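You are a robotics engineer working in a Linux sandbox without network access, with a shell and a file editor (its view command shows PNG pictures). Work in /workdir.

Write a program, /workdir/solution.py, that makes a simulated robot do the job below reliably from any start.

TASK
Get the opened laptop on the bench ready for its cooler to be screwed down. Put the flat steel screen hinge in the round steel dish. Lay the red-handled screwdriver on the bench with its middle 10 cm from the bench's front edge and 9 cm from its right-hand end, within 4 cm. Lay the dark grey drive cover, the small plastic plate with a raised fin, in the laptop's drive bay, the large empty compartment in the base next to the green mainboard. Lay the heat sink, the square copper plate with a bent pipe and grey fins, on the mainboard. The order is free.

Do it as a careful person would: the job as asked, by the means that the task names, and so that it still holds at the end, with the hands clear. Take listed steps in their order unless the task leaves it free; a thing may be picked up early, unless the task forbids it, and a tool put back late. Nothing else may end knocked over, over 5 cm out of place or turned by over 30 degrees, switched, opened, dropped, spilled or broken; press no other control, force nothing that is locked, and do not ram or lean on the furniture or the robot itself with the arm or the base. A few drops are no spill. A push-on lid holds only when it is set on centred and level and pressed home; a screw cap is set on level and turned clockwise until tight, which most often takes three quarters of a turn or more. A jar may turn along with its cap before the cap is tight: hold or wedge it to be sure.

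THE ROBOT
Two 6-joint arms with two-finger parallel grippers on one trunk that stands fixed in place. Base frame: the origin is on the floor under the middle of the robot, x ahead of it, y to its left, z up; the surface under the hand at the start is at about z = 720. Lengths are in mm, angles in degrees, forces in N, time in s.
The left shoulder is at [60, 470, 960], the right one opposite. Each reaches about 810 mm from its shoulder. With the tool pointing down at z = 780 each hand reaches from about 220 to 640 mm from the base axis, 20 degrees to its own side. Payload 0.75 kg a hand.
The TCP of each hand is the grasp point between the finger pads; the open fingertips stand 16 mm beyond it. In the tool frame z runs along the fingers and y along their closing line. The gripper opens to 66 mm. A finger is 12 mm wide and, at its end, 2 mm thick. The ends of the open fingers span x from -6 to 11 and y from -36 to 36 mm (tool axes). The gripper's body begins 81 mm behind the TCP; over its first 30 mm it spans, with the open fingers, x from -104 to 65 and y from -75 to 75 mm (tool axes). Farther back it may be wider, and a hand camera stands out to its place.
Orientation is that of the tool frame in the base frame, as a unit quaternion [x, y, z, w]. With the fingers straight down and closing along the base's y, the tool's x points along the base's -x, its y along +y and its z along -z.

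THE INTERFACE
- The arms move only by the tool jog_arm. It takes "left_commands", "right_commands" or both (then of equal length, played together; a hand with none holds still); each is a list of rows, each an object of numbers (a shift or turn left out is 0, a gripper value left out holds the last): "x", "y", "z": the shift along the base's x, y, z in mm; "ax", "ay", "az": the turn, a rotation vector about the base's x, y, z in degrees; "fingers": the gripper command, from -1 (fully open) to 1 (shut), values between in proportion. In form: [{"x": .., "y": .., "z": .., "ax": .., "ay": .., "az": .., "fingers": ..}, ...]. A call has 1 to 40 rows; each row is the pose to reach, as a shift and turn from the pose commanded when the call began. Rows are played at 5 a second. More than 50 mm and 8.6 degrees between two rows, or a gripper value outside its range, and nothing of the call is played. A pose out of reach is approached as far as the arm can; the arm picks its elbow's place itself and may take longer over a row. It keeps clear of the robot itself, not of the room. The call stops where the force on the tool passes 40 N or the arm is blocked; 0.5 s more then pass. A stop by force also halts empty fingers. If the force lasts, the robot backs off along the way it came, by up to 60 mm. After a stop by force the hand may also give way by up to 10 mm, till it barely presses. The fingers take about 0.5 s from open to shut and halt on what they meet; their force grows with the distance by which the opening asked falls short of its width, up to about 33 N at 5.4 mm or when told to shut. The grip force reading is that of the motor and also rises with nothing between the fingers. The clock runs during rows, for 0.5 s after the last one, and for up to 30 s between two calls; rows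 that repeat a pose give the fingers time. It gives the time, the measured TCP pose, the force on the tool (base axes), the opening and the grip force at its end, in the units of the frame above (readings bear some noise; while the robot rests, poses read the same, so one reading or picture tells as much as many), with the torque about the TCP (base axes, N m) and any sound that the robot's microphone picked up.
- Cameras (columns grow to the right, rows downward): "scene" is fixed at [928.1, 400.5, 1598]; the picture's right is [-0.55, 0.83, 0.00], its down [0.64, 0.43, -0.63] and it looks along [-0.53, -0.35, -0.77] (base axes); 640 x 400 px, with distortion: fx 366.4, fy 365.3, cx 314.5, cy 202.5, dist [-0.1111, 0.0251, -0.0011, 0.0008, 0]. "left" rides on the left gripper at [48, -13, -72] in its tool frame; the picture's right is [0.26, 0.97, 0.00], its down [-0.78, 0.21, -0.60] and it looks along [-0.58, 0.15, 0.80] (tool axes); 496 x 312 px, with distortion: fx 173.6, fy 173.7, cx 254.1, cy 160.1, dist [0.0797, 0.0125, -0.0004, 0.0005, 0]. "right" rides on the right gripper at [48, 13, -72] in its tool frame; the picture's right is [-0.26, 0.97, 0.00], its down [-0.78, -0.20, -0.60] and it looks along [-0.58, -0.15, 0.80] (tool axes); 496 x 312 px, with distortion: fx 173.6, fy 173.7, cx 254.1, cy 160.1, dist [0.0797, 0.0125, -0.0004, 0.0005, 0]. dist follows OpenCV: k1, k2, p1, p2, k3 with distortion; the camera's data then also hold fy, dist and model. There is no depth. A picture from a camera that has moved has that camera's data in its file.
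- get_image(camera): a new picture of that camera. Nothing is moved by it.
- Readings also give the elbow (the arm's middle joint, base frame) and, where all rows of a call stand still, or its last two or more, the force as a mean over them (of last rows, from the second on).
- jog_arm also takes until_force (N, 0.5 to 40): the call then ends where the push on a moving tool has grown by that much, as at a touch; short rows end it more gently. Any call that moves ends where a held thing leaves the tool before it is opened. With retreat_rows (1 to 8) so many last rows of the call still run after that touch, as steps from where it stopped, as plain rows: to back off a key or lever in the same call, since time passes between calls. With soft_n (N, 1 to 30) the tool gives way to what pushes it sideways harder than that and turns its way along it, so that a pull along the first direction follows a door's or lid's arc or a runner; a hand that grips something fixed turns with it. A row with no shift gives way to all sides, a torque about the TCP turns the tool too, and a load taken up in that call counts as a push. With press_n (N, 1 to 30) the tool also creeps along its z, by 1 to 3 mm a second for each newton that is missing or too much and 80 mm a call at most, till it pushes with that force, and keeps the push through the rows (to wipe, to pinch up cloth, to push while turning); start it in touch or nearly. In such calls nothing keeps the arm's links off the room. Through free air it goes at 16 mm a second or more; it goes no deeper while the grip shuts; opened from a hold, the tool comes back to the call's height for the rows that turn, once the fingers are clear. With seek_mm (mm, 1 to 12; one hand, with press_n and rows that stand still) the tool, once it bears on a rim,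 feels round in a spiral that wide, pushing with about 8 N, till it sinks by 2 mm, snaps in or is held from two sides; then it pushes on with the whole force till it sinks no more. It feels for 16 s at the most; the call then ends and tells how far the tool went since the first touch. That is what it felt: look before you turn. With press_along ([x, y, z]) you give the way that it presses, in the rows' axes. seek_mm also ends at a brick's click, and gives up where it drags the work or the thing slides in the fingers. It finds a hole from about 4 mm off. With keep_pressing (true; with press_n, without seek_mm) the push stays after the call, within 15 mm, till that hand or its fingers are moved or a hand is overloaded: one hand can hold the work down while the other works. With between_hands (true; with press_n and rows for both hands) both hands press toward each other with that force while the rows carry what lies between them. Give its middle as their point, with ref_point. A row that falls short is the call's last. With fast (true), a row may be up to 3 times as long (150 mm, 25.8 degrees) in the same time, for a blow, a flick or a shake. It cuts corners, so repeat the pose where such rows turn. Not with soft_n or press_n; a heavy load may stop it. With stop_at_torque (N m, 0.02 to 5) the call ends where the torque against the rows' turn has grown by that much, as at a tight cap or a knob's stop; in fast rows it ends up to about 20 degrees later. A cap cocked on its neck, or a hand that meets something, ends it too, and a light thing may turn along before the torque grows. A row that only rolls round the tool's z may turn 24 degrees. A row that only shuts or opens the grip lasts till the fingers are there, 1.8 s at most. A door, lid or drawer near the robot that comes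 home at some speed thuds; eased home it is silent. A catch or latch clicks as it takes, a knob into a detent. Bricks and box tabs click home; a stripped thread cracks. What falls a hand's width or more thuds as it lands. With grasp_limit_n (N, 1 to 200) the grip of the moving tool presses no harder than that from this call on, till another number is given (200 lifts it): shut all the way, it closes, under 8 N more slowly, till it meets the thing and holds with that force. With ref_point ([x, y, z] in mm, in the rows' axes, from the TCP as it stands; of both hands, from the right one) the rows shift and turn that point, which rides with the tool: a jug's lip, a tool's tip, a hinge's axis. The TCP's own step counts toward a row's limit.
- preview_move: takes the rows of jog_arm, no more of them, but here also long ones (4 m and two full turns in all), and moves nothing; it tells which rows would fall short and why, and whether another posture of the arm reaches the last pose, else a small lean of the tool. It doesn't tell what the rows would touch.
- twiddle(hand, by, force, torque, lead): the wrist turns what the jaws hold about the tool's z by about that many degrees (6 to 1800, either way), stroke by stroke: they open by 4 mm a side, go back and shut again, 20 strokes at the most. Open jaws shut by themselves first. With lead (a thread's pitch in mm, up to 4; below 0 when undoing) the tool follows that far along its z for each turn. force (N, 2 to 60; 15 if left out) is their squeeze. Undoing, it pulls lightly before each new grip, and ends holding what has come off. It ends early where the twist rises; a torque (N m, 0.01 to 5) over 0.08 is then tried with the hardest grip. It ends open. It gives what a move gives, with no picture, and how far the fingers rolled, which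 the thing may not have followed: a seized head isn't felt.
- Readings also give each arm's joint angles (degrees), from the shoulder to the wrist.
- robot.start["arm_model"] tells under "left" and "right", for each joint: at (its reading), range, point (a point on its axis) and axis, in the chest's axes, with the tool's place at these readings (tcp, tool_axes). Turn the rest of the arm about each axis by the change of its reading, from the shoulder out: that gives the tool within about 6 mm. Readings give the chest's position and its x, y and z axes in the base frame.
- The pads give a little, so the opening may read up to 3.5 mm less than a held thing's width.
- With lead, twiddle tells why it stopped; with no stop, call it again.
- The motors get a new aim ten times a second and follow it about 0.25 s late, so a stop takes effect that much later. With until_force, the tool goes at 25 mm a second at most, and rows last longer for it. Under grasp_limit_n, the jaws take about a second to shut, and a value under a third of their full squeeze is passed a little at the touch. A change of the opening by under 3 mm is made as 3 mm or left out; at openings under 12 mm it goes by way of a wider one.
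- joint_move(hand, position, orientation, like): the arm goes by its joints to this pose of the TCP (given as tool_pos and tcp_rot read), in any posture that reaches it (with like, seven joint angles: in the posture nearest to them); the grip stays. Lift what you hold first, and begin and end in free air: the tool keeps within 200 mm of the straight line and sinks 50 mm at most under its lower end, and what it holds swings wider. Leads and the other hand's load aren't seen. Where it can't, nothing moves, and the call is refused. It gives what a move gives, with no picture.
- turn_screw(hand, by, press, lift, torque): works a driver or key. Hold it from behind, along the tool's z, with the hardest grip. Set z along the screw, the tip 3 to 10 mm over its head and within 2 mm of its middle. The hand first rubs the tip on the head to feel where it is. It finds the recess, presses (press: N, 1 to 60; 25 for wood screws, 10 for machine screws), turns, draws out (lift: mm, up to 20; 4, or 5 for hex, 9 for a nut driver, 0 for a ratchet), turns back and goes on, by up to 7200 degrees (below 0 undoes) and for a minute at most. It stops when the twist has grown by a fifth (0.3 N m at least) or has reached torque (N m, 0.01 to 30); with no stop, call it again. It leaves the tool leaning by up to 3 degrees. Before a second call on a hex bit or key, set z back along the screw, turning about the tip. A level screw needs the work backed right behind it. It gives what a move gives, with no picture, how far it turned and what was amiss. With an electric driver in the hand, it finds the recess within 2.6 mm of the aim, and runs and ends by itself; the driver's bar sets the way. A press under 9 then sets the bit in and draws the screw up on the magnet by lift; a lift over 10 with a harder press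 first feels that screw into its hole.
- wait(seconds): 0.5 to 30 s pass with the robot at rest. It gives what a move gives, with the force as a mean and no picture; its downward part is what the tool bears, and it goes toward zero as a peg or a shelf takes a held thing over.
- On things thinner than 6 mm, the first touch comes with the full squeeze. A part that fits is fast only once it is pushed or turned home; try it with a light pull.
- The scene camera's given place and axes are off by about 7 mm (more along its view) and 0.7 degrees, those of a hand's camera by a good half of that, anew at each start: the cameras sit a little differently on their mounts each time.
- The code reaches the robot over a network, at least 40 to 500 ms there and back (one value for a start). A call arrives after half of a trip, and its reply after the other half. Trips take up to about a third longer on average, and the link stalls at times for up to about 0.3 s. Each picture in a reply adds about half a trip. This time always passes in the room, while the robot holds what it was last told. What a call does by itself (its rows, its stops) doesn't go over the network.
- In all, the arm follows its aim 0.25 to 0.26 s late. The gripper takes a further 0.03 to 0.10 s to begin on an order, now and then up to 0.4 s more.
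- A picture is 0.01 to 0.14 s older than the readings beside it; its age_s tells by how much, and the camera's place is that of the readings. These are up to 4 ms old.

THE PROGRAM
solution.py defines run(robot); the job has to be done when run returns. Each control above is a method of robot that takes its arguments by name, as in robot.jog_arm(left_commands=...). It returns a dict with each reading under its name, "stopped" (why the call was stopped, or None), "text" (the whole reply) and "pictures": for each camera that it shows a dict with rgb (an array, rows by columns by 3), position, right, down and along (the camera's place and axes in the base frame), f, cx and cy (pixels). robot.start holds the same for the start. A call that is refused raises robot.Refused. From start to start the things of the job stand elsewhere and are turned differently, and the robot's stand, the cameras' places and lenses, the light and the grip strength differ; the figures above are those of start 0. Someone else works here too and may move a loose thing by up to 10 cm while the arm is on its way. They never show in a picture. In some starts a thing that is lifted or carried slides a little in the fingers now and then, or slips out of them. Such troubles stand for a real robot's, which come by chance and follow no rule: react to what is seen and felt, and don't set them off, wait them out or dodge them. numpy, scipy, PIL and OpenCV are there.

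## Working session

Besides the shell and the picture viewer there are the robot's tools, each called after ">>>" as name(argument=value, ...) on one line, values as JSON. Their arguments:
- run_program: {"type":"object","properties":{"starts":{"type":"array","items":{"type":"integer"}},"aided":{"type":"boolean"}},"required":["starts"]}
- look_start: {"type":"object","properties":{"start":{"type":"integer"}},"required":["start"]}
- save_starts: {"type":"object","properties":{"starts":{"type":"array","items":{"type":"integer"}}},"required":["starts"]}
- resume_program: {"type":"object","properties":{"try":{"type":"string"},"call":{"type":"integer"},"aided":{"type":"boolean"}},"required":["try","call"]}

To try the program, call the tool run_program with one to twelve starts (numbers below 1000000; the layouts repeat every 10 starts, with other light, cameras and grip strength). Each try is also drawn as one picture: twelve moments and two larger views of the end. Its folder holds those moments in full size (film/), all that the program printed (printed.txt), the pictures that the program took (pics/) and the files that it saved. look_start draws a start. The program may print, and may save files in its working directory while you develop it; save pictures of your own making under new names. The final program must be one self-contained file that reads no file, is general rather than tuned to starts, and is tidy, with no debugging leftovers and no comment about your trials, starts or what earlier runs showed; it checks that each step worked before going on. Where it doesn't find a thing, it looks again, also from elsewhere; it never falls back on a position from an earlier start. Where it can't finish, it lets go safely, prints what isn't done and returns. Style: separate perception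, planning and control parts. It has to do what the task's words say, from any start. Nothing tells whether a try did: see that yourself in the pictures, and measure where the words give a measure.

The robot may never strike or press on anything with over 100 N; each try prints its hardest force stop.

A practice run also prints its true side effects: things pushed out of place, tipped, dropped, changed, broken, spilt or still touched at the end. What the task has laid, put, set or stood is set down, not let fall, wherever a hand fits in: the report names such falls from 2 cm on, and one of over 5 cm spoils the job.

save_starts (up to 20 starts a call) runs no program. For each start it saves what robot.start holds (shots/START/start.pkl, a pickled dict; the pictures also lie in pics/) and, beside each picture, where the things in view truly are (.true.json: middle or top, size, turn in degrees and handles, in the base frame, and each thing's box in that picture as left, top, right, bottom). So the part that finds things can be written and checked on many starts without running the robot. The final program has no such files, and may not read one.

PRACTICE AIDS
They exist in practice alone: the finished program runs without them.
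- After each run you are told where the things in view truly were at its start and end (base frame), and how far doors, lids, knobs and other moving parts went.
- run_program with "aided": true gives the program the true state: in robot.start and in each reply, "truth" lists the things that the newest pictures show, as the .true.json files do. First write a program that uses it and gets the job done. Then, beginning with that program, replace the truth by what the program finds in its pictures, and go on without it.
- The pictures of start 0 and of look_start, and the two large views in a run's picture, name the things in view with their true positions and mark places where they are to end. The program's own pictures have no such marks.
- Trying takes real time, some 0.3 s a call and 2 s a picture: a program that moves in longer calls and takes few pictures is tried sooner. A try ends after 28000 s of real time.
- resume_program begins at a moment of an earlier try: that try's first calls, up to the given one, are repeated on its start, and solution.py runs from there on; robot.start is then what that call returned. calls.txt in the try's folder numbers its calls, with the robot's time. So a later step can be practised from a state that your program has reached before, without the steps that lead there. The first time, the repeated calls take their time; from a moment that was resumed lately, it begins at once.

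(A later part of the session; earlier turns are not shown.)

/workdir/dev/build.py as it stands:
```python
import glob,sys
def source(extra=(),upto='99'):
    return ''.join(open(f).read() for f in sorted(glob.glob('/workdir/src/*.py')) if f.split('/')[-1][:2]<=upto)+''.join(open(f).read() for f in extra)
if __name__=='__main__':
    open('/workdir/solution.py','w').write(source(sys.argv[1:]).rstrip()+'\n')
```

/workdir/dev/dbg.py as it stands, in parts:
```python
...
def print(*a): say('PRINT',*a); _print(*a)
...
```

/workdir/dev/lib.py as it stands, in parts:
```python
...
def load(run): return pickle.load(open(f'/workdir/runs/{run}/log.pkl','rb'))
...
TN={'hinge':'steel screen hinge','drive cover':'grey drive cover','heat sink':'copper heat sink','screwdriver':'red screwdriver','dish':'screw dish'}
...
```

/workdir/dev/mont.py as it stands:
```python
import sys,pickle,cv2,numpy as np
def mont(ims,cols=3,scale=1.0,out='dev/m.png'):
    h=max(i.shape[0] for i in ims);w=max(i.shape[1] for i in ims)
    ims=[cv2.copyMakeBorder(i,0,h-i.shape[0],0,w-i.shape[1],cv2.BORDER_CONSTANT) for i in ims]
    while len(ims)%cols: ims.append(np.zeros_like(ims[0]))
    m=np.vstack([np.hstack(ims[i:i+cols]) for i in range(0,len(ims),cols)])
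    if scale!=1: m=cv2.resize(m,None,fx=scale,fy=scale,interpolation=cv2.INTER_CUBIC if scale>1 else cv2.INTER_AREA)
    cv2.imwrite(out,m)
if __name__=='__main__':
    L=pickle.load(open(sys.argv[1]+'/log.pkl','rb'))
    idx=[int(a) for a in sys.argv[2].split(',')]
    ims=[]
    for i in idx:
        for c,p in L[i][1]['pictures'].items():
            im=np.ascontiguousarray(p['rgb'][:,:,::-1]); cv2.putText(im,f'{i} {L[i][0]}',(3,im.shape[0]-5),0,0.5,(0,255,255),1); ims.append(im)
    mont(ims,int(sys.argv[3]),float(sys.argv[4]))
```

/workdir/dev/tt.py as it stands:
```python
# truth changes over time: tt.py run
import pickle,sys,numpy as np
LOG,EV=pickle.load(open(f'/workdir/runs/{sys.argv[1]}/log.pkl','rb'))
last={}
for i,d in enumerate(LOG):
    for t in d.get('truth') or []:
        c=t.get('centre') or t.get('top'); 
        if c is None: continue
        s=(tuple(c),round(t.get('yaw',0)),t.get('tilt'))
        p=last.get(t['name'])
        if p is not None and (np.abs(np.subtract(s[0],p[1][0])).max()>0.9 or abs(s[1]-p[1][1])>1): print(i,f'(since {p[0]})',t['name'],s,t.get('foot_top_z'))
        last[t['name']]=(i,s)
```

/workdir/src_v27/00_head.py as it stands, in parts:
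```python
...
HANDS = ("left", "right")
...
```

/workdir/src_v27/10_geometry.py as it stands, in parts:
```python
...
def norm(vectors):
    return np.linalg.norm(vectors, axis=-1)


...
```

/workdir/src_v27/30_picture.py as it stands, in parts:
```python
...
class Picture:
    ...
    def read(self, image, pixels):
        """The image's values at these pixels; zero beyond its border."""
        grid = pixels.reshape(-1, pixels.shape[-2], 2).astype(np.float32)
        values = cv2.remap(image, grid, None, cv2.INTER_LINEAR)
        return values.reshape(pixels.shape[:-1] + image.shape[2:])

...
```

```bash
cd /workdir; ls runs | tail -12; sed -n 20,200p runs/029_start153/dbg.txt | cut -c1-175 | grep -v "heat sink\|drive cover" | head -80
```

```text
026_start141
026_start148
029_start150
029_start151
029_start152
029_start153
029_start154
029_start155
029_start156
029_start157
029_start158
029_start159
[70] find dish [ 463.5 -216.3  720. ] y0 t0 q0.67 s0.91   T [ 464. -213.  741.] y-158 t0 z720.0
[72] find hinge [415.5 -57.6 735.5] y-1 t0 q0.80 s1.00 next q0.36 s1.00  T [415. -55. 739.] y0 t0 z736.0
[74] find dish [ 463.2 -216.7  720. ] y0 t0 q0.68 s0.91   T [ 464. -213.  741.] y-158 t0 z720.0
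[74] plan hinge right w18.3 cost 0.9 lean 0 roll 0 goal [ -37.3 -282.9   14.5] y-29 t0
[76] find hinge [415.7 -57.7 735.5] y-0 t0 q0.88 s1.00   T [415. -55. 739.] y0 t0 z736.0
[82] lowered open 36.2 miss [-0.6  0.6  0.3] f [0.1, 1.6, 5.9]
[83] fingers 0 0.8
[84] fingers 36 35.9
[85] PRINT hinge: the fingers missed the hinge
[92] askew hinge 130 [533.2 -98.7 742.8] y16 t74 q0.47 s0.44 look0  T [431. -36. 758.] y77 t90 z736.0
[94] find hinge NONE next q0.41 s0.63  T [431. -36. 758.] y77 t90 z736.0
[96] find hinge NONE next q0.38 s0.69  T [431. -36. 758.] y77 t90 z736.0
[98] guess hinge NONE next q0.33 s1.00  T [431. -36. 758.] y77 t90 z736.0
[100] find hinge NONE next q0.46 s0.70  T [431. -36. 758.] y77 t90 z736.0
[102] find hinge NONE next q0.45 s0.55  T [431. -36. 758.] y77 t90 z736.0
[104] find hinge NONE next q0.44 s1.00  T [431. -36. 758.] y77 t90 z736.0
[106] find hinge NONE next q0.66 s0.26  T [431. -36. 758.] y77 t90 z736.0
[108] find hinge NONE next q0.36 s0.46  T [431. -36. 758.] y77 t90 z736.0
[110] find hinge NONE next q0.44 s0.62  T [431. -36. 758.] y77 t90 z736.0
[113] find hinge NONE next q0.61 s0.25  T [431. -36. 758.] y77 t90 z736.0
[115] find hinge NONE next q0.73 s0.29  T [431. -36. 758.] y77 t90 z736.0
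[117] find hinge NONE   T [431. -36. 758.] y77 t90 z736.0
[119] find hinge NONE next q0.68 s0.24  T [431. -36. 758.] y77 t90 z736.0
[121] find hinge NONE   T [431. -36. 758.] y77 t90 z736.0
[123] find hinge NONE next q0.51 s0.59  T [431. -36. 758.] y77 t90 z736.0
[123] PRINT hinge: the hinge is not found
[134] lowered open 45.9 miss [-0.3  0.3  1.8] f [3.9, -0.7, 3.6]
[135] fingers 0 27.3
[146] lowered open 27.3 miss [ 0.8 -0.9  0.7] f [-9.7, 9.4, 7.3]
[147] fingers 46 46.2
[158] lowered open 27.0 miss [-1.2 -1.9  1.9] f [-23.7, 9.4, 4.5]
[159] fingers 0 5.7
[169] lowered open 5.7 miss [-0.9 -1.   1.7] f [-10.5, 7.2, 4.4]
[170] fingers 26 26.7
[176] find screwdriver [ 424.8 -343.4  720. ] y163 t0 q0.81 s1.00   T [ 428. -340.  728.] y163 t30 z715.0
[178] find dish [ 463.5 -215.9  720. ] y0 t0 q0.72 s0.92   T [ 464. -213.  741.] y-158 t0 z720.0
[185] askew hinge 130 [430.5 -65.1 737.8] y-1 t11 q0.69 s1.00 look0  T [430. -61. 741.] y1 t4 z736.0
[192] askew hinge 45 [430.6 -65.2 739.3] y-1 t12 q0.71 s1.00 look0  T [430. -61. 741.] y1 t4 z736.0
[194] find dish [ 463.3 -217.2  720. ] y0 t0 q0.71 s0.90   T [ 464. -213.  741.] y-158 t0 z720.0
[194] plan hinge right w18.3 cost 82.2 lean -16 roll 0 goal [ -38.5 -283.    14.5] y0 t0
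[196] find hinge [430.4 -64.8 739.2] y-0 t12 q0.75 s1.00   T [430. -61. 741.] y1 t4 z736.0
[202] lowered open 45.9 miss [-0.9 -1.   2.2] f [0.7, -0.1, 2.4]
[204] fingers 0 0.0
[205] fingers 36 35.9
[206] PRINT hinge: the fingers missed the hinge
[214] askew hinge 130 [432.4 -69.7 737.5] y6 t9 q0.68 s1.00 look0  T [432. -66. 741.] y7 t4 z736.0
[221] askew hinge 45 [432.8 -69.5 738.2] y6 t10 q0.69 s1.00 look0  T [432. -66. 741.] y7 t4 z736.0
[223] find dish [ 463.3 -216.4  720. ] y0 t0 q0.71 s0.92   T [ 464. -213.  741.] y-158 t0 z720.0
[223] plan hinge right w18.3 cost 31.6 lean 0 roll -5 goal [ -38.5 -282.1   14.5] y0 t0
[225] find hinge [431.8 -69.2 735.5] y6 t0 q0.81 s1.00   T [432. -66. 741.] y7 t4 z736.0
[230] lowered open 35.9 miss [-0.3  0.2 -0.3] f [-4.9, -5.5, 2.4]
[231] fingers 0 23.2
[234] gone? False q0.91 s0.51 d0  T [ 464. -213.  741.] y-158 t0 z720.0
[240] lowered open 23.2 miss [-1.  -0.9  0.9] f [0.1, -0.7, 3.7]
[241] fingers 36 36.2
[244] find hinge [ 463.6 -215.   734.5] y0 t0 q0.64 s1.00   T [ 465. -211.  737.] y-1 t0 z734.0
[250] find screwdriver [ 424.8 -343.1  720. ] y163 t0 q0.75 s1.00   T [ 428. -340.  728.] y163 t30 z715.0
[252] find dish [ 463.  -217.6  720. ] y0 t0 q0.82 s0.85   T [ 464. -213.  741.] y-158 t0 z720.0
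[254] find hinge [ 463.7 -214.6  734.5] y-2 t0 q0.73 s1.00   T [ 465. -211.  737.] y-1 t0 z734.0
[259] PRINT All four things are at their places.
[259] PRINT calls 260 pics 83 cpu 173
```

```bash
cd /workdir/dev; python3 tt.py 029_start153 | grep hinge | head -30; cat > t103.py <<'E'
# all hinge grips: truth before, tool (calibrated) relative, opening after
from lib import *
for f in sorted(glob.glob('/workdir/runs/0[12]*/log.pkl')):
    run=f.split('/')[-2]
    if run<'018': continue
    L=open(f'/workdir/runs/{run}/dbg.txt').read().split('\n') if os.path.exists(f'/workdir/runs/{run}/dbg.txt') else []
    k=[i for i,l in enumerate(L) if ' plan hinge' in l][:1]
    for i in k:
        print(run,L[i].split('hinge ')[1].split(' goal')[0],'|',L[i+1].split('hinge ')[1][:28],'|',L[i+1].split(' T')[-1][:24],'|',' '.join(l.split('] ',1)[1] for l in L[i+2:i+4]))
E
python3 t103.py
```

```text
77 (since 76) steel screen hinge ((429.0, -44.0, 739.0), -89, 0) [736.0, 742.0]
81 (since 80) steel screen hinge ((429.0, -38.0, 750.0), -89, 32) [736.0, 765.0]
82 (since 81) steel screen hinge ((429.0, -21.0, 758.0), 75, 90) [736.0, 781.0]
83 (since 82) steel screen hinge ((431.0, -37.0, 759.0), -101, 89) [736.0, 782.0]
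84 (since 83) steel screen hinge ((431.0, -36.0, 758.0), -13, 90) [736.0, 781.0]
138 (since 137) steel screen hinge ((430.0, -61.0, 741.0), -90, 4) [736.0, 747.0]
203 (since 202) steel screen hinge ((432.0, -64.0, 741.0), -85, 4) [736.0, 747.0]
204 (since 203) steel screen hinge ((432.0, -66.0, 741.0), -83, 4) [736.0, 747.0]
231 (since 230) steel screen hinge ((432.0, -63.0, 741.0), -85, 4) [736.0, 747.0]
232 (since 231) steel screen hinge ((432.0, -64.0, 787.0), -85, 4) [781.0, 792.0]
233 (since 232) steel screen hinge ((467.0, -209.0, 791.0), -92, 9) [784.0, 799.0]
235 (since 234) steel screen hinge ((466.0, -210.0, 765.0), -91, 9) [758.0, 773.0]
236 (since 235) steel screen hinge ((466.0, -209.0, 760.0), -91, 9) [752.0, 767.0]
237 (since 236) steel screen hinge ((465.0, -210.0, 753.0), -91, 9) [746.0, 761.0]
238 (since 237) steel screen hinge ((466.0, -208.0, 749.0), -92, 9) [741.0, 757.0]
239 (since 238) steel screen hinge ((466.0, -209.0, 745.0), -92, 9) [737.0, 752.0]
240 (since 239) steel screen hinge ((465.0, -210.0, 742.0), -92, 9) [734.0, 749.0]
241 (since 240) steel screen hinge ((465.0, -211.0, 737.0), -91, 0) [734.0, 741.0]
021_start100 right w18.3 cost 1.2 lean 0 roll 0 | [361.7 -53.2 735.5] y1 t0 q0 |  [365. -55. 739.] y0 t0  | lowered open 36.0 miss [-1.8  0.6  2.1] f [13.4, 15.7, -4.1] fingers 0 17.0
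021_start102 right w18.3 cost 1.2 lean 0 roll 0 | [310.2 -57.  735.5] y0 t0 q0 |  [315. -55. 739.] y0 t0  | lowered open 36.0 miss [-1.4 -0.9  2.1] f [1.1, 2.9, 4.2] fingers 0 17.0
021_start105 right w18.3 cost 4.9 lean 24 roll 0 | [424.8   3.7 735.5] y1 t0 q0 |  [415.  -5. 739.] y0 t0  | lowered open 36.0 miss [0.8 0.9 1. ] f [4.5, 6.6, 0.6] fingers 0 23.1
021_start106 right w18.3 cost 3.6 lean 16 roll 0 | [414.2  -3.8 735.5] y1 t0 q0 |  [415.  -5. 739.] y0 t0  | lowered open 36.0 miss [-0.7 -0.9  1.3] f [-4.2, -4.0, 4.6] fingers 0 23.1
021_start107 right w18.3 cost 0.9 lean 0 roll 0 | [414.9 -52.6 735.5] y1 t0 q0 |  [415. -55. 739.] y0 t0  | lowered open 36.0 miss [-1.5 -1.5  0.9] f [-13.5, -15.7, 5.8] fingers 0 16.8
022_start110 right w18.3 cost 1.6 lean 0 roll 0 | [361.8 -52.6 735.5] y1 t0 q0 |  [365. -55. 739.] y0 t0  | lowered open 36.1 miss [-0.9 -1.2  1.1] f [-3.1, -1.5, 4.5] fingers 0 17.2
022_start111 right w18.3 cost 1.5 lean 0 roll 0 | [371.8 -56.8 735.5] y-1 t0 q |  [365. -55. 739.] y0 t0  | lowered open 36.6 miss [ 0.5 -0.9  0.2] f [-0.2, 0.0, 3.6] fingers 0 17.2
022_start113 right w18.3 cost 0.9 lean 0 roll 0 | [415.5 -56.7 735.5] y-0 t0 q |  [415. -55. 739.] y0 t0  | lowered open 36.0 miss [-2.4 -0.9 -1.3] f [-8.3, -8.9, 5.6] fingers 0 23.1
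022_start114 right w18.3 cost 1.0 lean 0 roll 0 | [368.  -51.2 735.5] y0 t0 q0 |  [365. -55. 739.] y0 t0  | lowered open 36.6 miss [-1.8 -0.8  0.9] f [-3.2, -5.0, 4.6] fingers 0 17.0
022_start118 right w18.3 cost 1.4 lean 0 roll 0 | [364.9  -4.9 735.5] y-0 t0 q |  [365.  -5. 739.] y0 t0  | lowered open 36.0 miss [-2.9 -1.5  1.9] f [-13.6, -20.1, 2.6] fingers 0 17.0
022_start119 right w18.3 cost 6.6 lean 16 roll 5 | [363.7  45.  735.5] y0 t0 q0 |  [365.  45. 739.] y0 t0  | lowered open 36.0 miss [-0.6  0.6  1.8] f [-11.7, -22.9, 3.8] fingers 0 17.1
023_start123 right w18.3 cost 297.7 lean 34 roll -24 | NONE next q0.50 s0.84  T [41 |  [415. -55. 739.] y0 t0  | find hinge NONE next q0.57 s0.79  T [415. -55. 739.] y0 t0 z736.0 find hinge NONE next q0.52 s0.96  T [415. -55. 739.] y0 t0 z736.0
023_start124 right w18.3 cost 67.9 lean 38 roll 0 | [531.6  46.2 735.5] y-124 t0 |  [365. -55. 739.] y0 t0  | lowered open 36.0 miss [ 0.7  1.7 13.6] f [-9.6, -10.9, 12.2] fingers 44 44.2
023_start125 right w18.3 cost 8.8 lean 16 roll 0 | [424.7   2.6 735.5] y0 t0 q0 |  [415.  -5. 739.] y0 t0  | lowered open 36.0 miss [-1.   0.4  1.3] f [-9.4, -15.9, 3.8] fingers 0 17.2
023_start126 right w18.3 cost 4.5 lean 16 roll 0 | [414.   -3.3 735.5] y-0 t0 q |  [415.  -5. 739.] y0 t0  | lowered open 35.9 miss [-0.9 -1.8  0.9] f [2.6, 2.8, 5.1] fingers 0 23.1
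023_start128 right w18.3 cost 1.7 lean 0 roll 0 | [364.9  -5.5 735.5] y0 t0 q0 |  [365.  -5. 739.] y0 t0  | lowered open 36.0 miss [-0.6  0.3 -0. ] f [5.2, 8.1, 1.8] fingers 0 23.0
023_start129 right w18.3 cost 11.1 lean 16 roll 5 | [362.9  44.9 735.5] y-0 t0 q |  [365.  45. 739.] y0 t0  | lowered open 36.2 miss [-1.7 -2.   0.8] f [-12.5, -22.6, 8.6] fingers 0 23.2
026_start123 right w18.3 cost 0.9 lean 0 roll 0 | [415.4 -57.2 735.5] y-0 t0 q |  [415. -55. 739.] y0 t0  | lowered open 36.0 miss [0.5 0.3 1.9] f [5.6, 7.9, 3.2] fingers 0 17.1
026_start124 right w18.3 cost 0.9 lean 0 roll 0 | [369.9 -50.1 735.5] y0 t0 q0 |  [365. -55. 739.] y0 t0  | lowered open 36.0 miss [-1.9 -2.5 -1.3] f [-6.3, -9.5, 3.9] fingers 0 23.1
026_start132 right w18.3 cost 1.5 lean 0 roll 0 | [311.6 -56.3 735.5] y0 t0 q0 |  [315. -55. 739.] y0 t0  | lowered open 36.0 miss [0.1 0.5 1.1] f [-1.4, -2.7, 5.1] fingers 0 17.1
026_start135 right w18.3 cost 7.8 lean -16 roll 0 | [423.8   1.8 735.5] y0 t0 q0 |  [415.  -5. 739.] y0 t0  | lowered open 36.1 miss [ 1.4 -2.3 -0.4] f [-11.7, -18.6, 6.4] fingers 0 23.1
026_start136 right w18.3 cost 4.7 lean -16 roll 0 | [414.1  -2.8 735.5] y0 t0 q0 |  [415.  -5. 739.] y0 t0  | lowered open 35.4 miss [-0.4 -1.   0.2] f [4.7, 6.6, 4.9] fingers 0 23.1
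026_start137 right w18.3 cost 1.6 lean 0 roll 0 | [415.  -53.  735.5] y0 t0 q0 |  [415. -55. 739.] y0 t0  | lowered open 36.0 miss [-0.9 -1.   0.7] f [15.0, 18.5, -5.0] fingers 0 17.0
026_start141 right w18.3 cost 1.6 lean 0 roll 0 | [370.8 -58.1 735.5] y-0 t0 q |  [365. -55. 739.] y0 t0  | lowered open 36.7 miss [-0.7 -1.6 -1. ] f [-3.4, -3.7, 4.4] fingers 0 16.9
026_start148 right w18.3 cost 1.8 lean 0 roll 0 | [365.8  -5.  735.5] y0 t0 q0 |  [365.  -5. 739.] y0 t0  | lowered open 36.0 miss [0.6 0.4 1.9] f [-13.3, -18.9, 3.6] fingers 0 17.0
029_start150 right w18.3 cost 1.6 lean 0 roll 0 | [364.3 -53.4 735.5] y1 t0 q0 |  [365. -55. 739.] y0 t0  | lowered open 36.6 miss [0.5 1.  1.8] f [-0.2, -0.9, 3.4] fingers 0 17.1
029_start151 right w18.3 cost 1.6 lean 0 roll 0 | [372.2 -56.8 735.5] y-1 t0 q |  [365. -55. 739.] y0 t0  | lowered open 36.0 miss [-1.  -1.3  1.6] f [-2.3, -2.0, 4.8] fingers 0 17.2
029_start152 right w18.3 cost 1.5 lean 0 roll 0 | [310.3 -57.2 735.5] y-0 t0 q |  [315. -55. 739.] y0 t0  | lowered open 36.0 miss [-2.1  0.7  0.7] f [8.7, 13.0, -4.2] fingers 0 17.2
029_start153 right w18.3 cost 0.9 lean 0 roll 0 | [415.7 -57.7 735.5] y-0 t0 q |  [415. -55. 739.] y0 t0  | lowered open 36.2 miss [-0.6  0.6  0.3] f [0.1, 1.6, 5.9] fingers 0 0.8
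029_start154 right w18.3 cost 1.1 lean 0 roll 0 | [369.7 -51.  735.5] y-0 t0 q |  [365. -55. 739.] y0 t0  | lowered open 35.9 miss [-0.1 -1.6  0.5] f [5.2, 6.2, 4.5] fingers 0 17.2
029_start155 right w18.3 cost 8.5 lean -16 roll 0 | [424.9   3.1 735.5] y1 t0 q0 |  [415.  -5. 739.] y0 t0  | lowered open 36.0 miss [-0.1 -1.3  2. ] f [-1.3, -0.9, 4.6] fingers 0 17.0
029_start156 right w18.3 cost 4.9 lean -16 roll 0 | [413.2  -4.1 735.5] y-0 t0 q |  [415.  -5. 739.] y0 t0  | lowered open 36.0 miss [-1.6 -0.4  0.8] f [-10.6, -19.1, 5.0] fingers 0 17.1
029_start157 right w18.3 cost 1.5 lean 0 roll 0 | [415.7 -53.3 735.5] y-0 t0 q |  [415. -55. 739.] y0 t0  | lowered open 36.5 miss [0.6 0.8 2.2] f [3.8, 5.5, 3.2] fingers 0 17.0
029_start158 right w18.3 cost 1.9 lean 0 roll 0 | [365.6  -4.4 735.5] y-0 t0 q |  [365.  -5. 739.] y0 t0  | lowered open 36.0 miss [-1.5 -0.9  0.7] f [-12.5, -19.3, 4.4] fingers 0 17.0
029_start159 right w18.3 cost 11.0 lean 16 roll 5 | [363.8  45.5 735.5] y0 t0 q0 |  [365.  45. 739.] y0 t0  | lowered open 36.0 miss [ 0.2 -0.8  1.4] f [-12.1, -23.1, 4.0] fingers 0 17.1
```

```bash
cd /workdir/dev; cat t77.py; sed -n 76,90p ../runs/029_start153/calls.txt | cut -c1-200
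```

```text
# full pictures with finds: t77.py cols scale run:idx,idx ...
from lib import *
ims=[]
for a in sys.argv[3:]:
    run,idx=a.split(':'); LOG,EV=load(run)
    for i in map(int,idx.split(',')):
        es=[e for e in EV if e.get('pic')==i]
        items=[(THINGS[e['thing']].looks[e.get('look') or 0],e['found'][0][0]) for e in es if e.get('found')]+[(THINGS[e['thing']],e['expected']) for e in es if 'expected' in e]
        ims.append(overlay(evpic(LOG,es[0]),items,run[-2:],float(sys.argv[2])))
mont(ims,int(sys.argv[1]),1,'m.png')
76 172.2 s get_image
77 174.0 s jog_arm
78 175.7 s jog_arm
79 177.1 s jog_arm
80 178.7 s jog_arm
81 180.2 s jog_arm
82 181.7 s jog_arm
83 183.5 s jog_arm
84 185.4 s jog_arm
85 187.2 s jog_arm
86 188.9 s jog_arm
87 189.1 s get_image
88 192.8 s jog_arm
89 192.9 s get_image
90 196.6 s jog_arm
```

```bash
cd /workdir/dev; cat > t100.py <<'E'
# moves of things with both hands open and away
from lib import *
for f in sorted(glob.glob('/workdir/runs/*/log.pkl')):
    run=f.split('/')[-2]
    if run<'017': continue
    LOG,EV=load(run)
    last={}; rd=LOG[0]; out=[]; hist=[]
    for i,d in enumerate(LOG):
        if 'left_tool_pos' in d: rd=d
        hist.append(rd)
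        for t in d.get('truth') or []:
            if t['name'] not in TN.values(): continue
            c=np.array(t['centre']); p=last.get(t['name'])
            if p is not None and norm(c-p[1])>4 and abs(c[2]-p[1][2])<3:
                h=min(HANDS,key=lambda h:norm(np.array(rd[h+'_tool_pos'])-c))
                span=hist[max(p[0]-1,0):]
                op=[r[h+'_gripper_width'] for r in span]
                lim=20 if 'dish' in t['name'] else 30 if 'sink' in t['name'] else 24
                if min(op)>lim and not (np.diff(op)>3).any() or min(op)>60: out.append(f"{t['name']} {p[0]}..{i} d{norm(c-p[1]):.0f} hand {[int(norm(np.array(r[h+'_tool_pos'])-p[1])) for r in span[-5:]]} dz {int(rd[h+'_tool_pos'][2]-c[2])} op{op[-1]}")
            last[t['name']]=(i,c)
    if out: print(run,*out,sep='\n   ')
E
python3 t100.py
```

```text
018_start24
   steel screen hinge 28..29 d12 hand [160, 160, 93] dz 77 op65.9
   steel screen hinge 29..30 d7 hand [154, 87, 87] dz 77 op65.9
021_start106
   grey drive cover 126..127 d34 hand [148, 148, 79] dz 65 op66.0
   grey drive cover 127..128 d26 hand [156, 67, 67] dz 65 op66.0
   grey drive cover 128..129 d36 hand [68, 68, 139] dz 137 op66.0
022_start110
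   screw dish 171..172 d7 hand [103, 103, 110] dz 44 op23.1
023_start128
   steel screen hinge 77..78 d63 hand [232, 232, 65] dz 63 op65.9
026_start137
   copper heat sink 127..128 d68 hand [136, 101, 81] dz 61 op66.0
026_start148
   grey drive cover 161..162 d31 hand [223, 223, 70] dz 63 op65.9
   grey drive cover 162..163 d30 hand [212, 88, 88] dz 63 op65.9
029_start151
   screw dish 131..132 d6 hand [172, 172, 100] dz 72 op65.6
   screw dish 132..133 d55 hand [173, 102, 102] dz 72 op65.6
   screw dish 133..134 d36 hand [132, 132, 172] dz 163 op65.6
029_start153
   steel screen hinge 76..77 d18 hand [66, 66, 38] dz 31 op35.9
```

```bash
cd /workdir/runs; grep -h "gone?" */dbg.txt | awk '{print $3,$4,$5,$6}' | sort -k4,4 | uniq -c | awk '{print $2,$3,$4,$5}' | sort -t d -k2 -n | tail -22 | tr '\n' ';'; echo; grep -h "gone?" */dbg.txt | awk '{print $4}' | sort | head -5 | tr '\n' ' '; echo; grep -h "fingers 0 \|DROP" */dbg.txt | awk '{print $NF}' | sort -n | head -60 | uniq -c | tr '\n' ';'; grep -n "gone\|dish" 029_start151/dbg.txt | cut -c1-150 | sed -n 8,40p
```

```text
False q0.92 s0.56 d2;False q0.94 s0.52 d2;False q0.94 s0.59 d2;False q0.74 s0.30 d3;False q0.80 s0.46 d3;False q0.83 s0.33 d3;False q0.83 s0.40 d3;False q0.90 s0.36 d3;False q0.93 s0.28 d3;False q0.94 s0.44 d3;False q0.96 s0.06 d3;False q0.77 s0.19 d4;False q0.78 s0.40 d4;False q0.81 s0.24 d4;False q0.83 s0.30 d4;False q0.96 s0.38 d4;False q0.57 s0.22 d5;False q0.73 s0.20 d5;False q0.79 s0.20 d5;False q0.84 s0.28 d5;False q0.91 s0.34 d5;False q0.94 s0.52 d7;
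q0.00 q0.00 q0.57 q0.72 q0.73 
     57 0.0;      1 0.8;      1 3.3;      1 4.3;20:[74] find dish [ 388.2 -331.2  720. ] y0 t0 q0.70 s0.97   T [ 383. -329.  741.] y-164 t0 z720.0
21:[74] plan dish right w5 cost 1.7 lean 0 roll 0 goal [ -39.3 -322.1    0. ] y1 t0
22:[76] find dish [ 388.4 -331.5  720. ] y0 t0 q0.84 s0.81   T [ 383. -329.  741.] y-164 t0 z720.0
27:[89] find dish [ 423.9 -249.6  720. ] y-1 t0 q0.75 s0.84   T [ 418. -247.  741.] y-170 t0 z720.0
32:[104] gone? False q0.80 s0.46 d3  T [ 418. -247.  741.] y-170 t0 z720.0
36:[117] find dish [ 424.8 -249.5  720. ] y-1 t0 q0.66 s0.92   T [ 418. -247.  741.] y-170 t0 z720.0
37:[117] plan dish right w5 cost 1.6 lean 0 roll 0 goal [ -55.  -361.1    0. ] y1 t0
38:[119] find dish [ 424.  -250.8  720. ] y-1 t0 q0.71 s0.81 next q0.26 s0.87  T [ 418. -247.  741.] y-170 t0 z720.0
43:[131] find dish [ 405.1 -287.3  720. ] y0 t0 q0.71 s0.91   T [ 398. -285.  741.] y-167 t0 z720.0
44:[131] plan dish right w5 cost 1.5 lean 0 roll 0 goal [ -55.  -361.1    0. ] y1 t0
45:[133] find dish [ 436.8 -267.   720. ] y0 t0 q0.71 s0.76 next q0.29 s0.77  T [ 450. -253.  741.] y-168 t0 z720.0
46:[135] find dish [ 485.8 -236.4  720. ] y0 t0 q0.64 s0.94 next q0.34 s1.00  T [ 480. -234.  741.] y-169 t0 z720.0
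47:[135] plan dish right w5 cost 2.0 lean 0 roll 0 goal [ -55.  -361.1    0. ] y1 t0
48:[137] find dish [ 486.6 -236.8  720. ] y0 t0 q0.66 s0.81 next q0.26 s0.79  T [ 480. -234.  741.] y-169 t0 z720.0
53:[149] find dish [ 408.4 -281.8  720. ] y-0 t0 q0.71 s0.97   T [ 401. -280.  741.] y-165 t0 z720.0
54:[149] plan dish right w5 cost 1.5 lean 0 roll 0 goal [ -55.  -361.1    0. ] y1 t0
55:[151] find dish [ 407.4 -283.4  720. ] y-0 t0 q0.69 s0.76 next q0.26 s0.78  T [ 401. -280.  741.] y-165 t0 z720.0
60:[163] find dish [ 400.1 -295.1  720. ] y-0 t0 q0.68 s0.79 next q0.32 s0.96  T [ 393. -293.  741.] y-168 t0 z720.0
62:[167] find dish [ 400.  -295.1  720. ] y-0 t0 q0.69 s0.79 next q0.37 s0.67  T [ 393. -293.  741.] y-168 t0 z720.0
67:[177] gone? False q0.82 s0.55 d1  T [ 393. -293.  741.] y-168 t0 z720.0
88:[245] find dish [ 400.1 -294.6  720. ] y-0 t0 q0.71 s0.79 next q0.38 s0.88  T [ 393. -293.  741.] y-168 t0 z720.0
```

```bash
cd /workdir/dev; for r in 029_start151 029_start157 029_start150; do echo $r; python3 tt.py $r | grep "screwdriver\|dish" | tail -n 14 | cut -c1-90 | awk '{printf "%s %s %s%s%s %s; ", $1,$5,$6,$7,$8,$9} END {print ""}'; grep "plan screw\|plan dish\|find screw\|bench" ../runs/$r/dbg.txt | cut -c1-130; done
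```

```text
029_start151
128 dish ((398.0,-285.0,741.0), -167,; 132 dish ((403.0,-282.0,741.0), -167,; 133 dish ((450.0,-253.0,741.0), -168,; 134 dish ((480.0,-234.0,741.0), -169,; 143 dish ((404.0,-279.0,746.0), -165,; 144 dish ((401.0,-280.0,747.0), -165,; 145 dish ((399.0,-283.0,747.0), -166,; 146 dish ((402.0,-280.0,741.0), -165,; 147 dish ((401.0,-280.0,741.0), -165,; 156 dish ((401.0,-282.0,741.0), -167,; 157 dish ((394.0,-287.0,742.0), -167,; 158 dish ((394.0,-288.0,742.0), -167,; 159 dish ((393.0,-293.0,741.0), -168,; 159 screwdriver ((369.0,-359.0,728.0), -15,; 
[41] bench 3 [ 279.7 -438.5  720. ] y-1 t0 laptop [460.6  67.3 720. ] y-1 t0 T [451.0, 70.0, 731.0] [array([-1.1,  0.1,  0.1]), ar
[53] find screwdriver NONE next q0.92 s0.22  T [ 558. -172.  729.] y-38 t1 z719.0
[55] find screwdriver NONE next q0.93 s0.21  T [ 558. -172.  729.] y-38 t1 z719.0
[66] find screwdriver NONE next q0.93 s0.22  T [ 558. -172.  729.] y-38 t1 z719.0
[68] find screwdriver NONE next q0.61 s0.18  T [ 558. -172.  729.] y-38 t1 z719.0
[70] find screwdriver NONE next q0.93 s0.23  T [ 558. -172.  729.] y-38 t1 z719.0
[72] find screwdriver [ 565.2 -173.5  720. ] y-38 t0 q0.73 s0.87 next q0.41 s1.00  T [ 558. -172.  729.] y-38 t1 z719.0
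[74] plan dish right w5 cost 1.7 lean 0 roll 0 goal [ -39.3 -322.1    0. ] y1 t0
[89] plan screwdriver right w18 cost 16.2 lean 0 roll 14 goal [ -81.7 -434.7    0. ] y-15 t0
[91] find screwdriver [ 566.1 -175.9  720. ] y-38 t0 q0.68 s0.85 next q0.94 s0.19  T [ 558. -172.  729.] y-38 t1 z719.0
[115] find screwdriver [ 373.7 -360.7  720. ] y-16 t0 q0.69 s1.00   T [ 369. -358.  728.] y-16 t30 z715.0
[117] plan dish right w5 cost 1.6 lean 0 roll 0 goal [ -55.  -361.1    0. ] y1 t0
[131] plan dish right w5 cost 1.5 lean 0 roll 0 goal [ -55.  -361.1    0. ] y1 t0
[135] plan dish right w5 cost 2.0 lean 0 roll 0 goal [ -55.  -361.1    0. ] y1 t0
[149] plan dish right w5 cost 1.5 lean 0 roll 0 goal [ -55.  -361.1    0. ] y1 t0
[243] find screwdriver [ 373.2 -361.5  720. ] y-15 t0 q0.56 s0.77 next q0.42 s0.69  T [ 369. -359.  728.] y-15 t30 z715.0
029_start157
57 dish ((458.0,-249.0,742.0), 172,; 58 dish ((458.0,-249.0,741.0), 172,; 71 screwdriver ((620.0,-250.0,729.0), 64,; 72 screwdriver ((616.0,-250.0,773.0), 64,; 73 screwdriver ((522.0,-319.0,808.0), 116,; 74 screwdriver ((416.0,-367.0,780.0), 165,; 76 screwdriver ((414.0,-365.0,750.0), 165,; 77 screwdriver ((417.0,-366.0,746.0), 165,; 78 screwdriver ((416.0,-366.0,740.0), 165,; 79 screwdriver ((417.0,-366.0,736.0), 165,; 80 screwdriver ((414.0,-365.0,730.0), 165,; 81 screwdriver ((415.0,-360.0,728.0), 165,; 93 dish ((458.0,-250.0,741.0), 170,; 94 dish ((464.0,-295.0,741.0), 170,; 
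[41] bench 3 [ 327.7 -434.7  720. ] y0 t0 laptop [503.   71.4 720. ] y0 t0 T [501.0, 70.0, 731.0] [array([ 0.8, -0.8,  0.3]), arra
[45] find screwdriver [ 621.2 -249.8  720. ] y64 t0 q0.76 s1.00   T [ 620. -251.  729.] y64 t1 z719.0
[47] plan dish right w5 cost 1.8 lean 0 roll 0 goal [ -49.2 -315.1    0. ] y-0 t0
[61] plan screwdriver right w18 cost 20.6 lean -16 roll 14 goal [ -84.2 -436.3    0. ] y165 t0
[63] find screwdriver [ 621.3 -249.4  720. ] y64 t0 q0.73 s1.00   T [ 620. -251.  729.] y64 t1 z719.0
[84] find screwdriver [ 417.4 -360.5  720. ] y164 t0 q0.83 s1.00   T [ 415. -360.  728.] y165 t30 z715.0
[86] plan dish right w5 cost 1.5 lean 0 roll 0 goal [ -36.3 -363.7    0. ] y-0 t0
[228] find screwdriver [ 418.  -360.7  720. ] y164 t0 q0.70 s1.00   T [ 415. -360.  728.] y165 t30 z715.0
029_start150
68 screwdriver ((584.0,-197.0,730.0), -157,; 69 screwdriver ((584.0,-196.0,779.0), -157,; 70 screwdriver ((478.0,-257.0,804.0), -92,; 71 screwdriver ((370.0,-365.0,782.0), -30,; 73 screwdriver ((368.0,-364.0,751.0), -30,; 74 screwdriver ((367.0,-363.0,744.0), -30,; 75 screwdriver ((368.0,-364.0,739.0), -30,; 76 screwdriver ((370.0,-362.0,734.0), -30,; 77 screwdriver ((370.0,-362.0,732.0), -30,; 78 screwdriver ((368.0,-366.0,728.0), -29,; 79 screwdriver ((368.0,-365.0,728.0), -29,; 88 dish ((387.0,-251.0,741.0), 143,; 89 dish ((396.0,-290.0,742.0), 144,; 90 dish ((398.0,-295.0,741.0), 143,; 
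[41] bench 3 [ 276.2 -435.7  720. ] y-0 t0 laptop [451.5  71.9 720. ] y-0 t0 T [451.0, 70.0, 731.0] [array([-7.2, -0.6,  7. ]), ar
[45] find screwdriver [ 584.4 -194.9  720. ] y-157 t0 q0.81 s1.00   T [ 584. -197.  729.] y-157 t1 z719.0
[47] plan dish right w5 cost 1.8 lean 0 roll 0 goal [ -63.1 -316.8    0. ] y0 t0
[61] plan screwdriver right w18 cost 11.2 lean 0 roll -5 goal [ -80.9 -434.6    0. ] y-30 t0
[63] find screwdriver [ 584.9 -194.9  720. ] y-157 t0 q0.74 s1.00   T [ 584. -197.  729.] y-157 t1 z719.0
[81] find screwdriver [ 368.7 -364.6  720. ] y-29 t0 q0.79 s0.96   T [ 368. -365.  728.] y-29 t30 z715.0
[83] plan dish right w5 cost 2.0 lean 0 roll 0 goal [ -50.  -365.3    0. ] y0 t0
[171] find screwdriver [ 368.8 -365.   720. ] y-29 t0 q0.61 s1.00 next q0.39 s1.00  T [ 368. -365.  728.] y-29 t30 z715.0
```

```bash
cd /workdir/runs; sed -n 2,20p 029_start151/dbg.txt | cut -c1-140; echo; sed -n 28,90p 029_start157/dbg.txt | grep -v "lowered\|fingers" | cut -c1-140; echo; grep "NONE\|askew" 029_start152/dbg.txt | cut -c1-140
```

```text
[41] guess dish NONE next q0.53 s0.22  T [ 383. -329.  741.] y-164 t0 z720.0
[41] guess heat sink [421.8 350.8 720. ] y100 t0 q0.81 s1.00 next q0.90 s0.21  T [407. 355. 725.] y102 t0 z719.0
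[41] guess drive cover [580.4 413.4 720. ] y-108 t0 q0.90 s1.00 next q0.84 s1.00  T [567. 423. 733.] y-107 t0 z720.0
[41] guess screwdriver NONE next q0.45 s0.24  T [ 558. -172.  729.] y-38 t1 z719.0
[43] find dish NONE   T [ 383. -329.  741.] y-164 t0 z720.0
[45] find dish NONE next q0.19 s0.96  T [ 383. -329.  741.] y-164 t0 z720.0
[47] guess dish NONE next q0.54 s0.23  T [ 383. -329.  741.] y-164 t0 z720.0
[49] find dish NONE next q0.20 s0.77  T [ 383. -329.  741.] y-164 t0 z720.0
[51] find dish [ 386.6 -328.1  720. ] y0 t0 q0.73 s0.94 next q0.41 s1.00  T [ 383. -329.  741.] y-164 t0 z720.0
[51] guess dish NONE next q0.53 s0.22  T [ 383. -329.  741.] y-164 t0 z720.0
[53] find screwdriver NONE next q0.92 s0.22  T [ 558. -172.  729.] y-38 t1 z719.0
[55] find screwdriver NONE next q0.93 s0.21  T [ 558. -172.  729.] y-38 t1 z719.0
[62] askew screwdriver 130 [335.1  86.9 749.7] y92 t29 q0.37 s0.27 look0  T [ 558. -172.  729.] y-38 t1 z719.0
[64] guess screwdriver NONE next q0.44 s0.27  T [ 558. -172.  729.] y-38 t1 z719.0
[66] find screwdriver NONE next q0.93 s0.22  T [ 558. -172.  729.] y-38 t1 z719.0
[68] find screwdriver NONE next q0.61 s0.18  T [ 558. -172.  729.] y-38 t1 z719.0
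[70] find screwdriver NONE next q0.93 s0.23  T [ 558. -172.  729.] y-38 t1 z719.0
[72] find screwdriver [ 565.2 -173.5  720. ] y-38 t0 q0.73 s0.87 next q0.41 s1.00  T [ 558. -172.  729.] y-38 t1 z719.0
[74] find dish [ 388.2 -331.2  720. ] y0 t0 q0.70 s0.97   T [ 383. -329.  741.] y-164 t0 z720.0

[94] dragged open 5.5 miss [-0.7  1.8 -0. ] f [11.1, 11.2, -3.0]
[98] find dish [ 467.2 -293.5  720. ] y0 t0 q0.76 s0.92   T [ 464. -295.  741.] y170 t0 z720.0
[100] find hinge [416.5 -52.6 735.5] y-0 t0 q0.74 s1.00 next q0.58 s0.47  T [415. -55. 739.] y0 t0 z736.0
[102] find dish [ 467.3 -293.8  720. ] y0 t0 q0.75 s0.90   T [ 464. -295.  741.] y170 t0 z720.0
[102] plan hinge right w18.3 cost 1.5 lean 0 roll 0 goal [ -35.8 -365.5   14.5] y-60 t0
[104] find hinge [415.7 -53.3 735.5] y-0 t0 q0.88 s1.00   T [415. -55. 739.] y0 t0 z736.0
[112] gone? False q0.87 s0.49 d1  T [ 464. -295.  741.] y170 t0 z720.0
[122] find hinge [ 468.1 -292.7  734.5] y-60 t0 q0.64 s1.00   T [ 466. -294.  737.] y-59 t0 z734.0
[124] find heat sink NONE next q0.45 s0.52  T [400. 407. 725.] y-62 t0 z719.0
[126] find heat sink NONE next q0.59 s0.40  T [400. 407. 725.] y-62 t0 z719.0
[134] askew heat sink 130 [549.9  72.9 757.8] y-97 t36 q0.32 s0.56 look0  T [400. 407. 725.] y-62 t0 z719.0
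[136] guess heat sink NONE next q0.53 s0.29  T [400. 407. 725.] y-62 t0 z719.0
[138] find heat sink NONE next q0.53 s0.45  T [400. 407. 725.] y-62 t0 z719.0
[140] find heat sink NONE next q0.60 s0.34  T [400. 407. 725.] y-62 t0 z719.0
[142] find heat sink NONE next q0.52 s0.72  T [400. 407. 725.] y-62 t0 z719.0
[144] find heat sink NONE next q0.40 s0.17  T [400. 407. 725.] y-62 t0 z719.0
[146] find heat sink NONE next q0.36 s0.36  T [400. 407. 725.] y-62 t0 z719.0
[148] find heat sink NONE next q0.37 s0.21  T [400. 407. 725.] y-62 t0 z719.0
[151] find heat sink [399.9 407.2 720. ] y-62 t0 q0.81 s0.82 next q0.89 s0.24  T [400. 407. 725.] y-62 t0 z719.0
[151] plan heat sink left w28 cost 8.9 lean 16 roll 0 goal [-22.6 -65.5  15.5] y48 t0
[154] find heat sink [399.1 407.4 720. ] y-60 t0 q0.76 s0.75   T [400. 407. 725.] y-62 t0 z719.0
[173] find heat sink [482.7   3.1 735.5] y49 t0 q0.80 s0.99   T [479.   2. 742.] y48 t1 z735.0
[175] find drive cover NONE next q0.09 s0.84  T [616. 388. 733.] y-137 t0 z720.0
[177] find drive cover NONE next q0.15 s1.00  T [616. 388. 733.] y-137 t0 z720.0
[183] askew drive cover 130 [ 552.2 -127.7  727.7] y180 t11 q0.40 s0.86 look0  T [616. 388. 733.] y-137 t0 z720.0
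[185] guess drive cover [662.4 -78.  720. ] y90 t0 q0.55 s0.70 next q0.45 s0.60  T [616. 388. 733.] y-137 t0 z720.0
[187] find drive cover NONE next q0.24 s0.19  T [616. 388. 733.] y-137 t0 z720.0
[189] find drive cover NONE next q0.20 s0.39  T [616. 388. 733.] y-137 t0 z720.0
[191] find drive cover NONE next q0.59 s0.23  T [616. 388. 733.] y-137 t0 z720.0
[193] find drive cover NONE next q0.16 s0.48  T [616. 388. 733.] y-137 t0 z720.0
[195] find drive cover NONE next q0.57 s0.26  T [616. 388. 733.] y-137 t0 z720.0
[197] find drive cover NONE next q0.29 s0.32  T [616. 388. 733.] y-137 t0 z720.0
[199] find drive cover NONE next q0.43 s0.11  T [616. 388. 733.] y-137 t0 z720.0
[202] find drive cover NONE next q0.41 s0.76  T [616. 388. 733.] y-137 t0 z720.0
[204] find drive cover [616.4 391.9 720. ] y-138 t0 q0.87 s1.00 next q0.60 s1.00  T [616. 388. 733.] y-137 t0 z720.0
[204] plan drive cover left w8.5 cost 25.5 lean 0 roll 0 goal [-12.  94.   3.] y-90 t0
[207] find drive cover [615.  392.1 720. ] y-137 t0 q0.88 s0.96   T [616. 388. 733.] y-137 t0 z720.0
[225] find drive cover [494.5 166.9 723. ] y-90 t0 q0.78 s1.00   T [493. 165. 735.] y-90 t0 z722.0
[228] find screwdriver [ 418.  -360.7  720. ] y164 t0 q0.70 s1.00   T [ 415. -360.  728.] y165 t30 z715.0
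[230] find dish [ 465.6 -293.7  720. ] y0 t0 q0.76 s0.91   T [ 464. -295.  741.] y170 t0 z720.0
[232] find hinge [ 468.1 -292.9  734.5] y-60 t0 q0.73 s1.00   T [ 466. -294.  737.] y-59 t0 z734.0
[234] find heat sink [483.3   5.7 735.5] y50 t0 q0.81 s1.00   T [479.   2. 742.] y48 t1 z735.0
[236] find drive cover [493.4 165.7 723. ] y-90 t0 q0.83 s1.00   T [493. 165. 735.] y-90 t0 z722.0
[237] PRINT All four things are at their places.
[237] PRINT calls 238 pics 75 cpu 90

[41] guess heat sink NONE next q0.62 s0.42  T [319. 482. 725.] y45 t0 z719.0
[95] find heat sink NONE next q0.48 s0.41  T [319. 482. 725.] y45 t0 z719.0
[97] find heat sink NONE next q0.56 s0.32  T [319. 482. 725.] y45 t0 z719.0
[103] askew heat sink 130 [283.3  82.1 749.1] y-107 t53 q0.38 s0.41 look0  T [319. 482. 725.] y45 t0 z719.0
[105] guess heat sink NONE next q0.68 s0.35  T [319. 482. 725.] y45 t0 z719.0
[107] find heat sink NONE next q0.45 s0.21  T [319. 482. 725.] y45 t0 z719.0
[109] find heat sink NONE next q0.40 s0.46  T [319. 482. 725.] y45 t0 z719.0
[111] find heat sink NONE next q0.90 s0.33  T [319. 482. 725.] y45 t0 z719.0
[113] find heat sink NONE next q0.40 s0.29  T [319. 482. 725.] y45 t0 z719.0
[115] find heat sink NONE next q0.56 s0.33  T [319. 482. 725.] y45 t0 z719.0
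[117] find heat sink NONE next q0.38 s0.50  T [319. 482. 725.] y45 t0 z719.0
```

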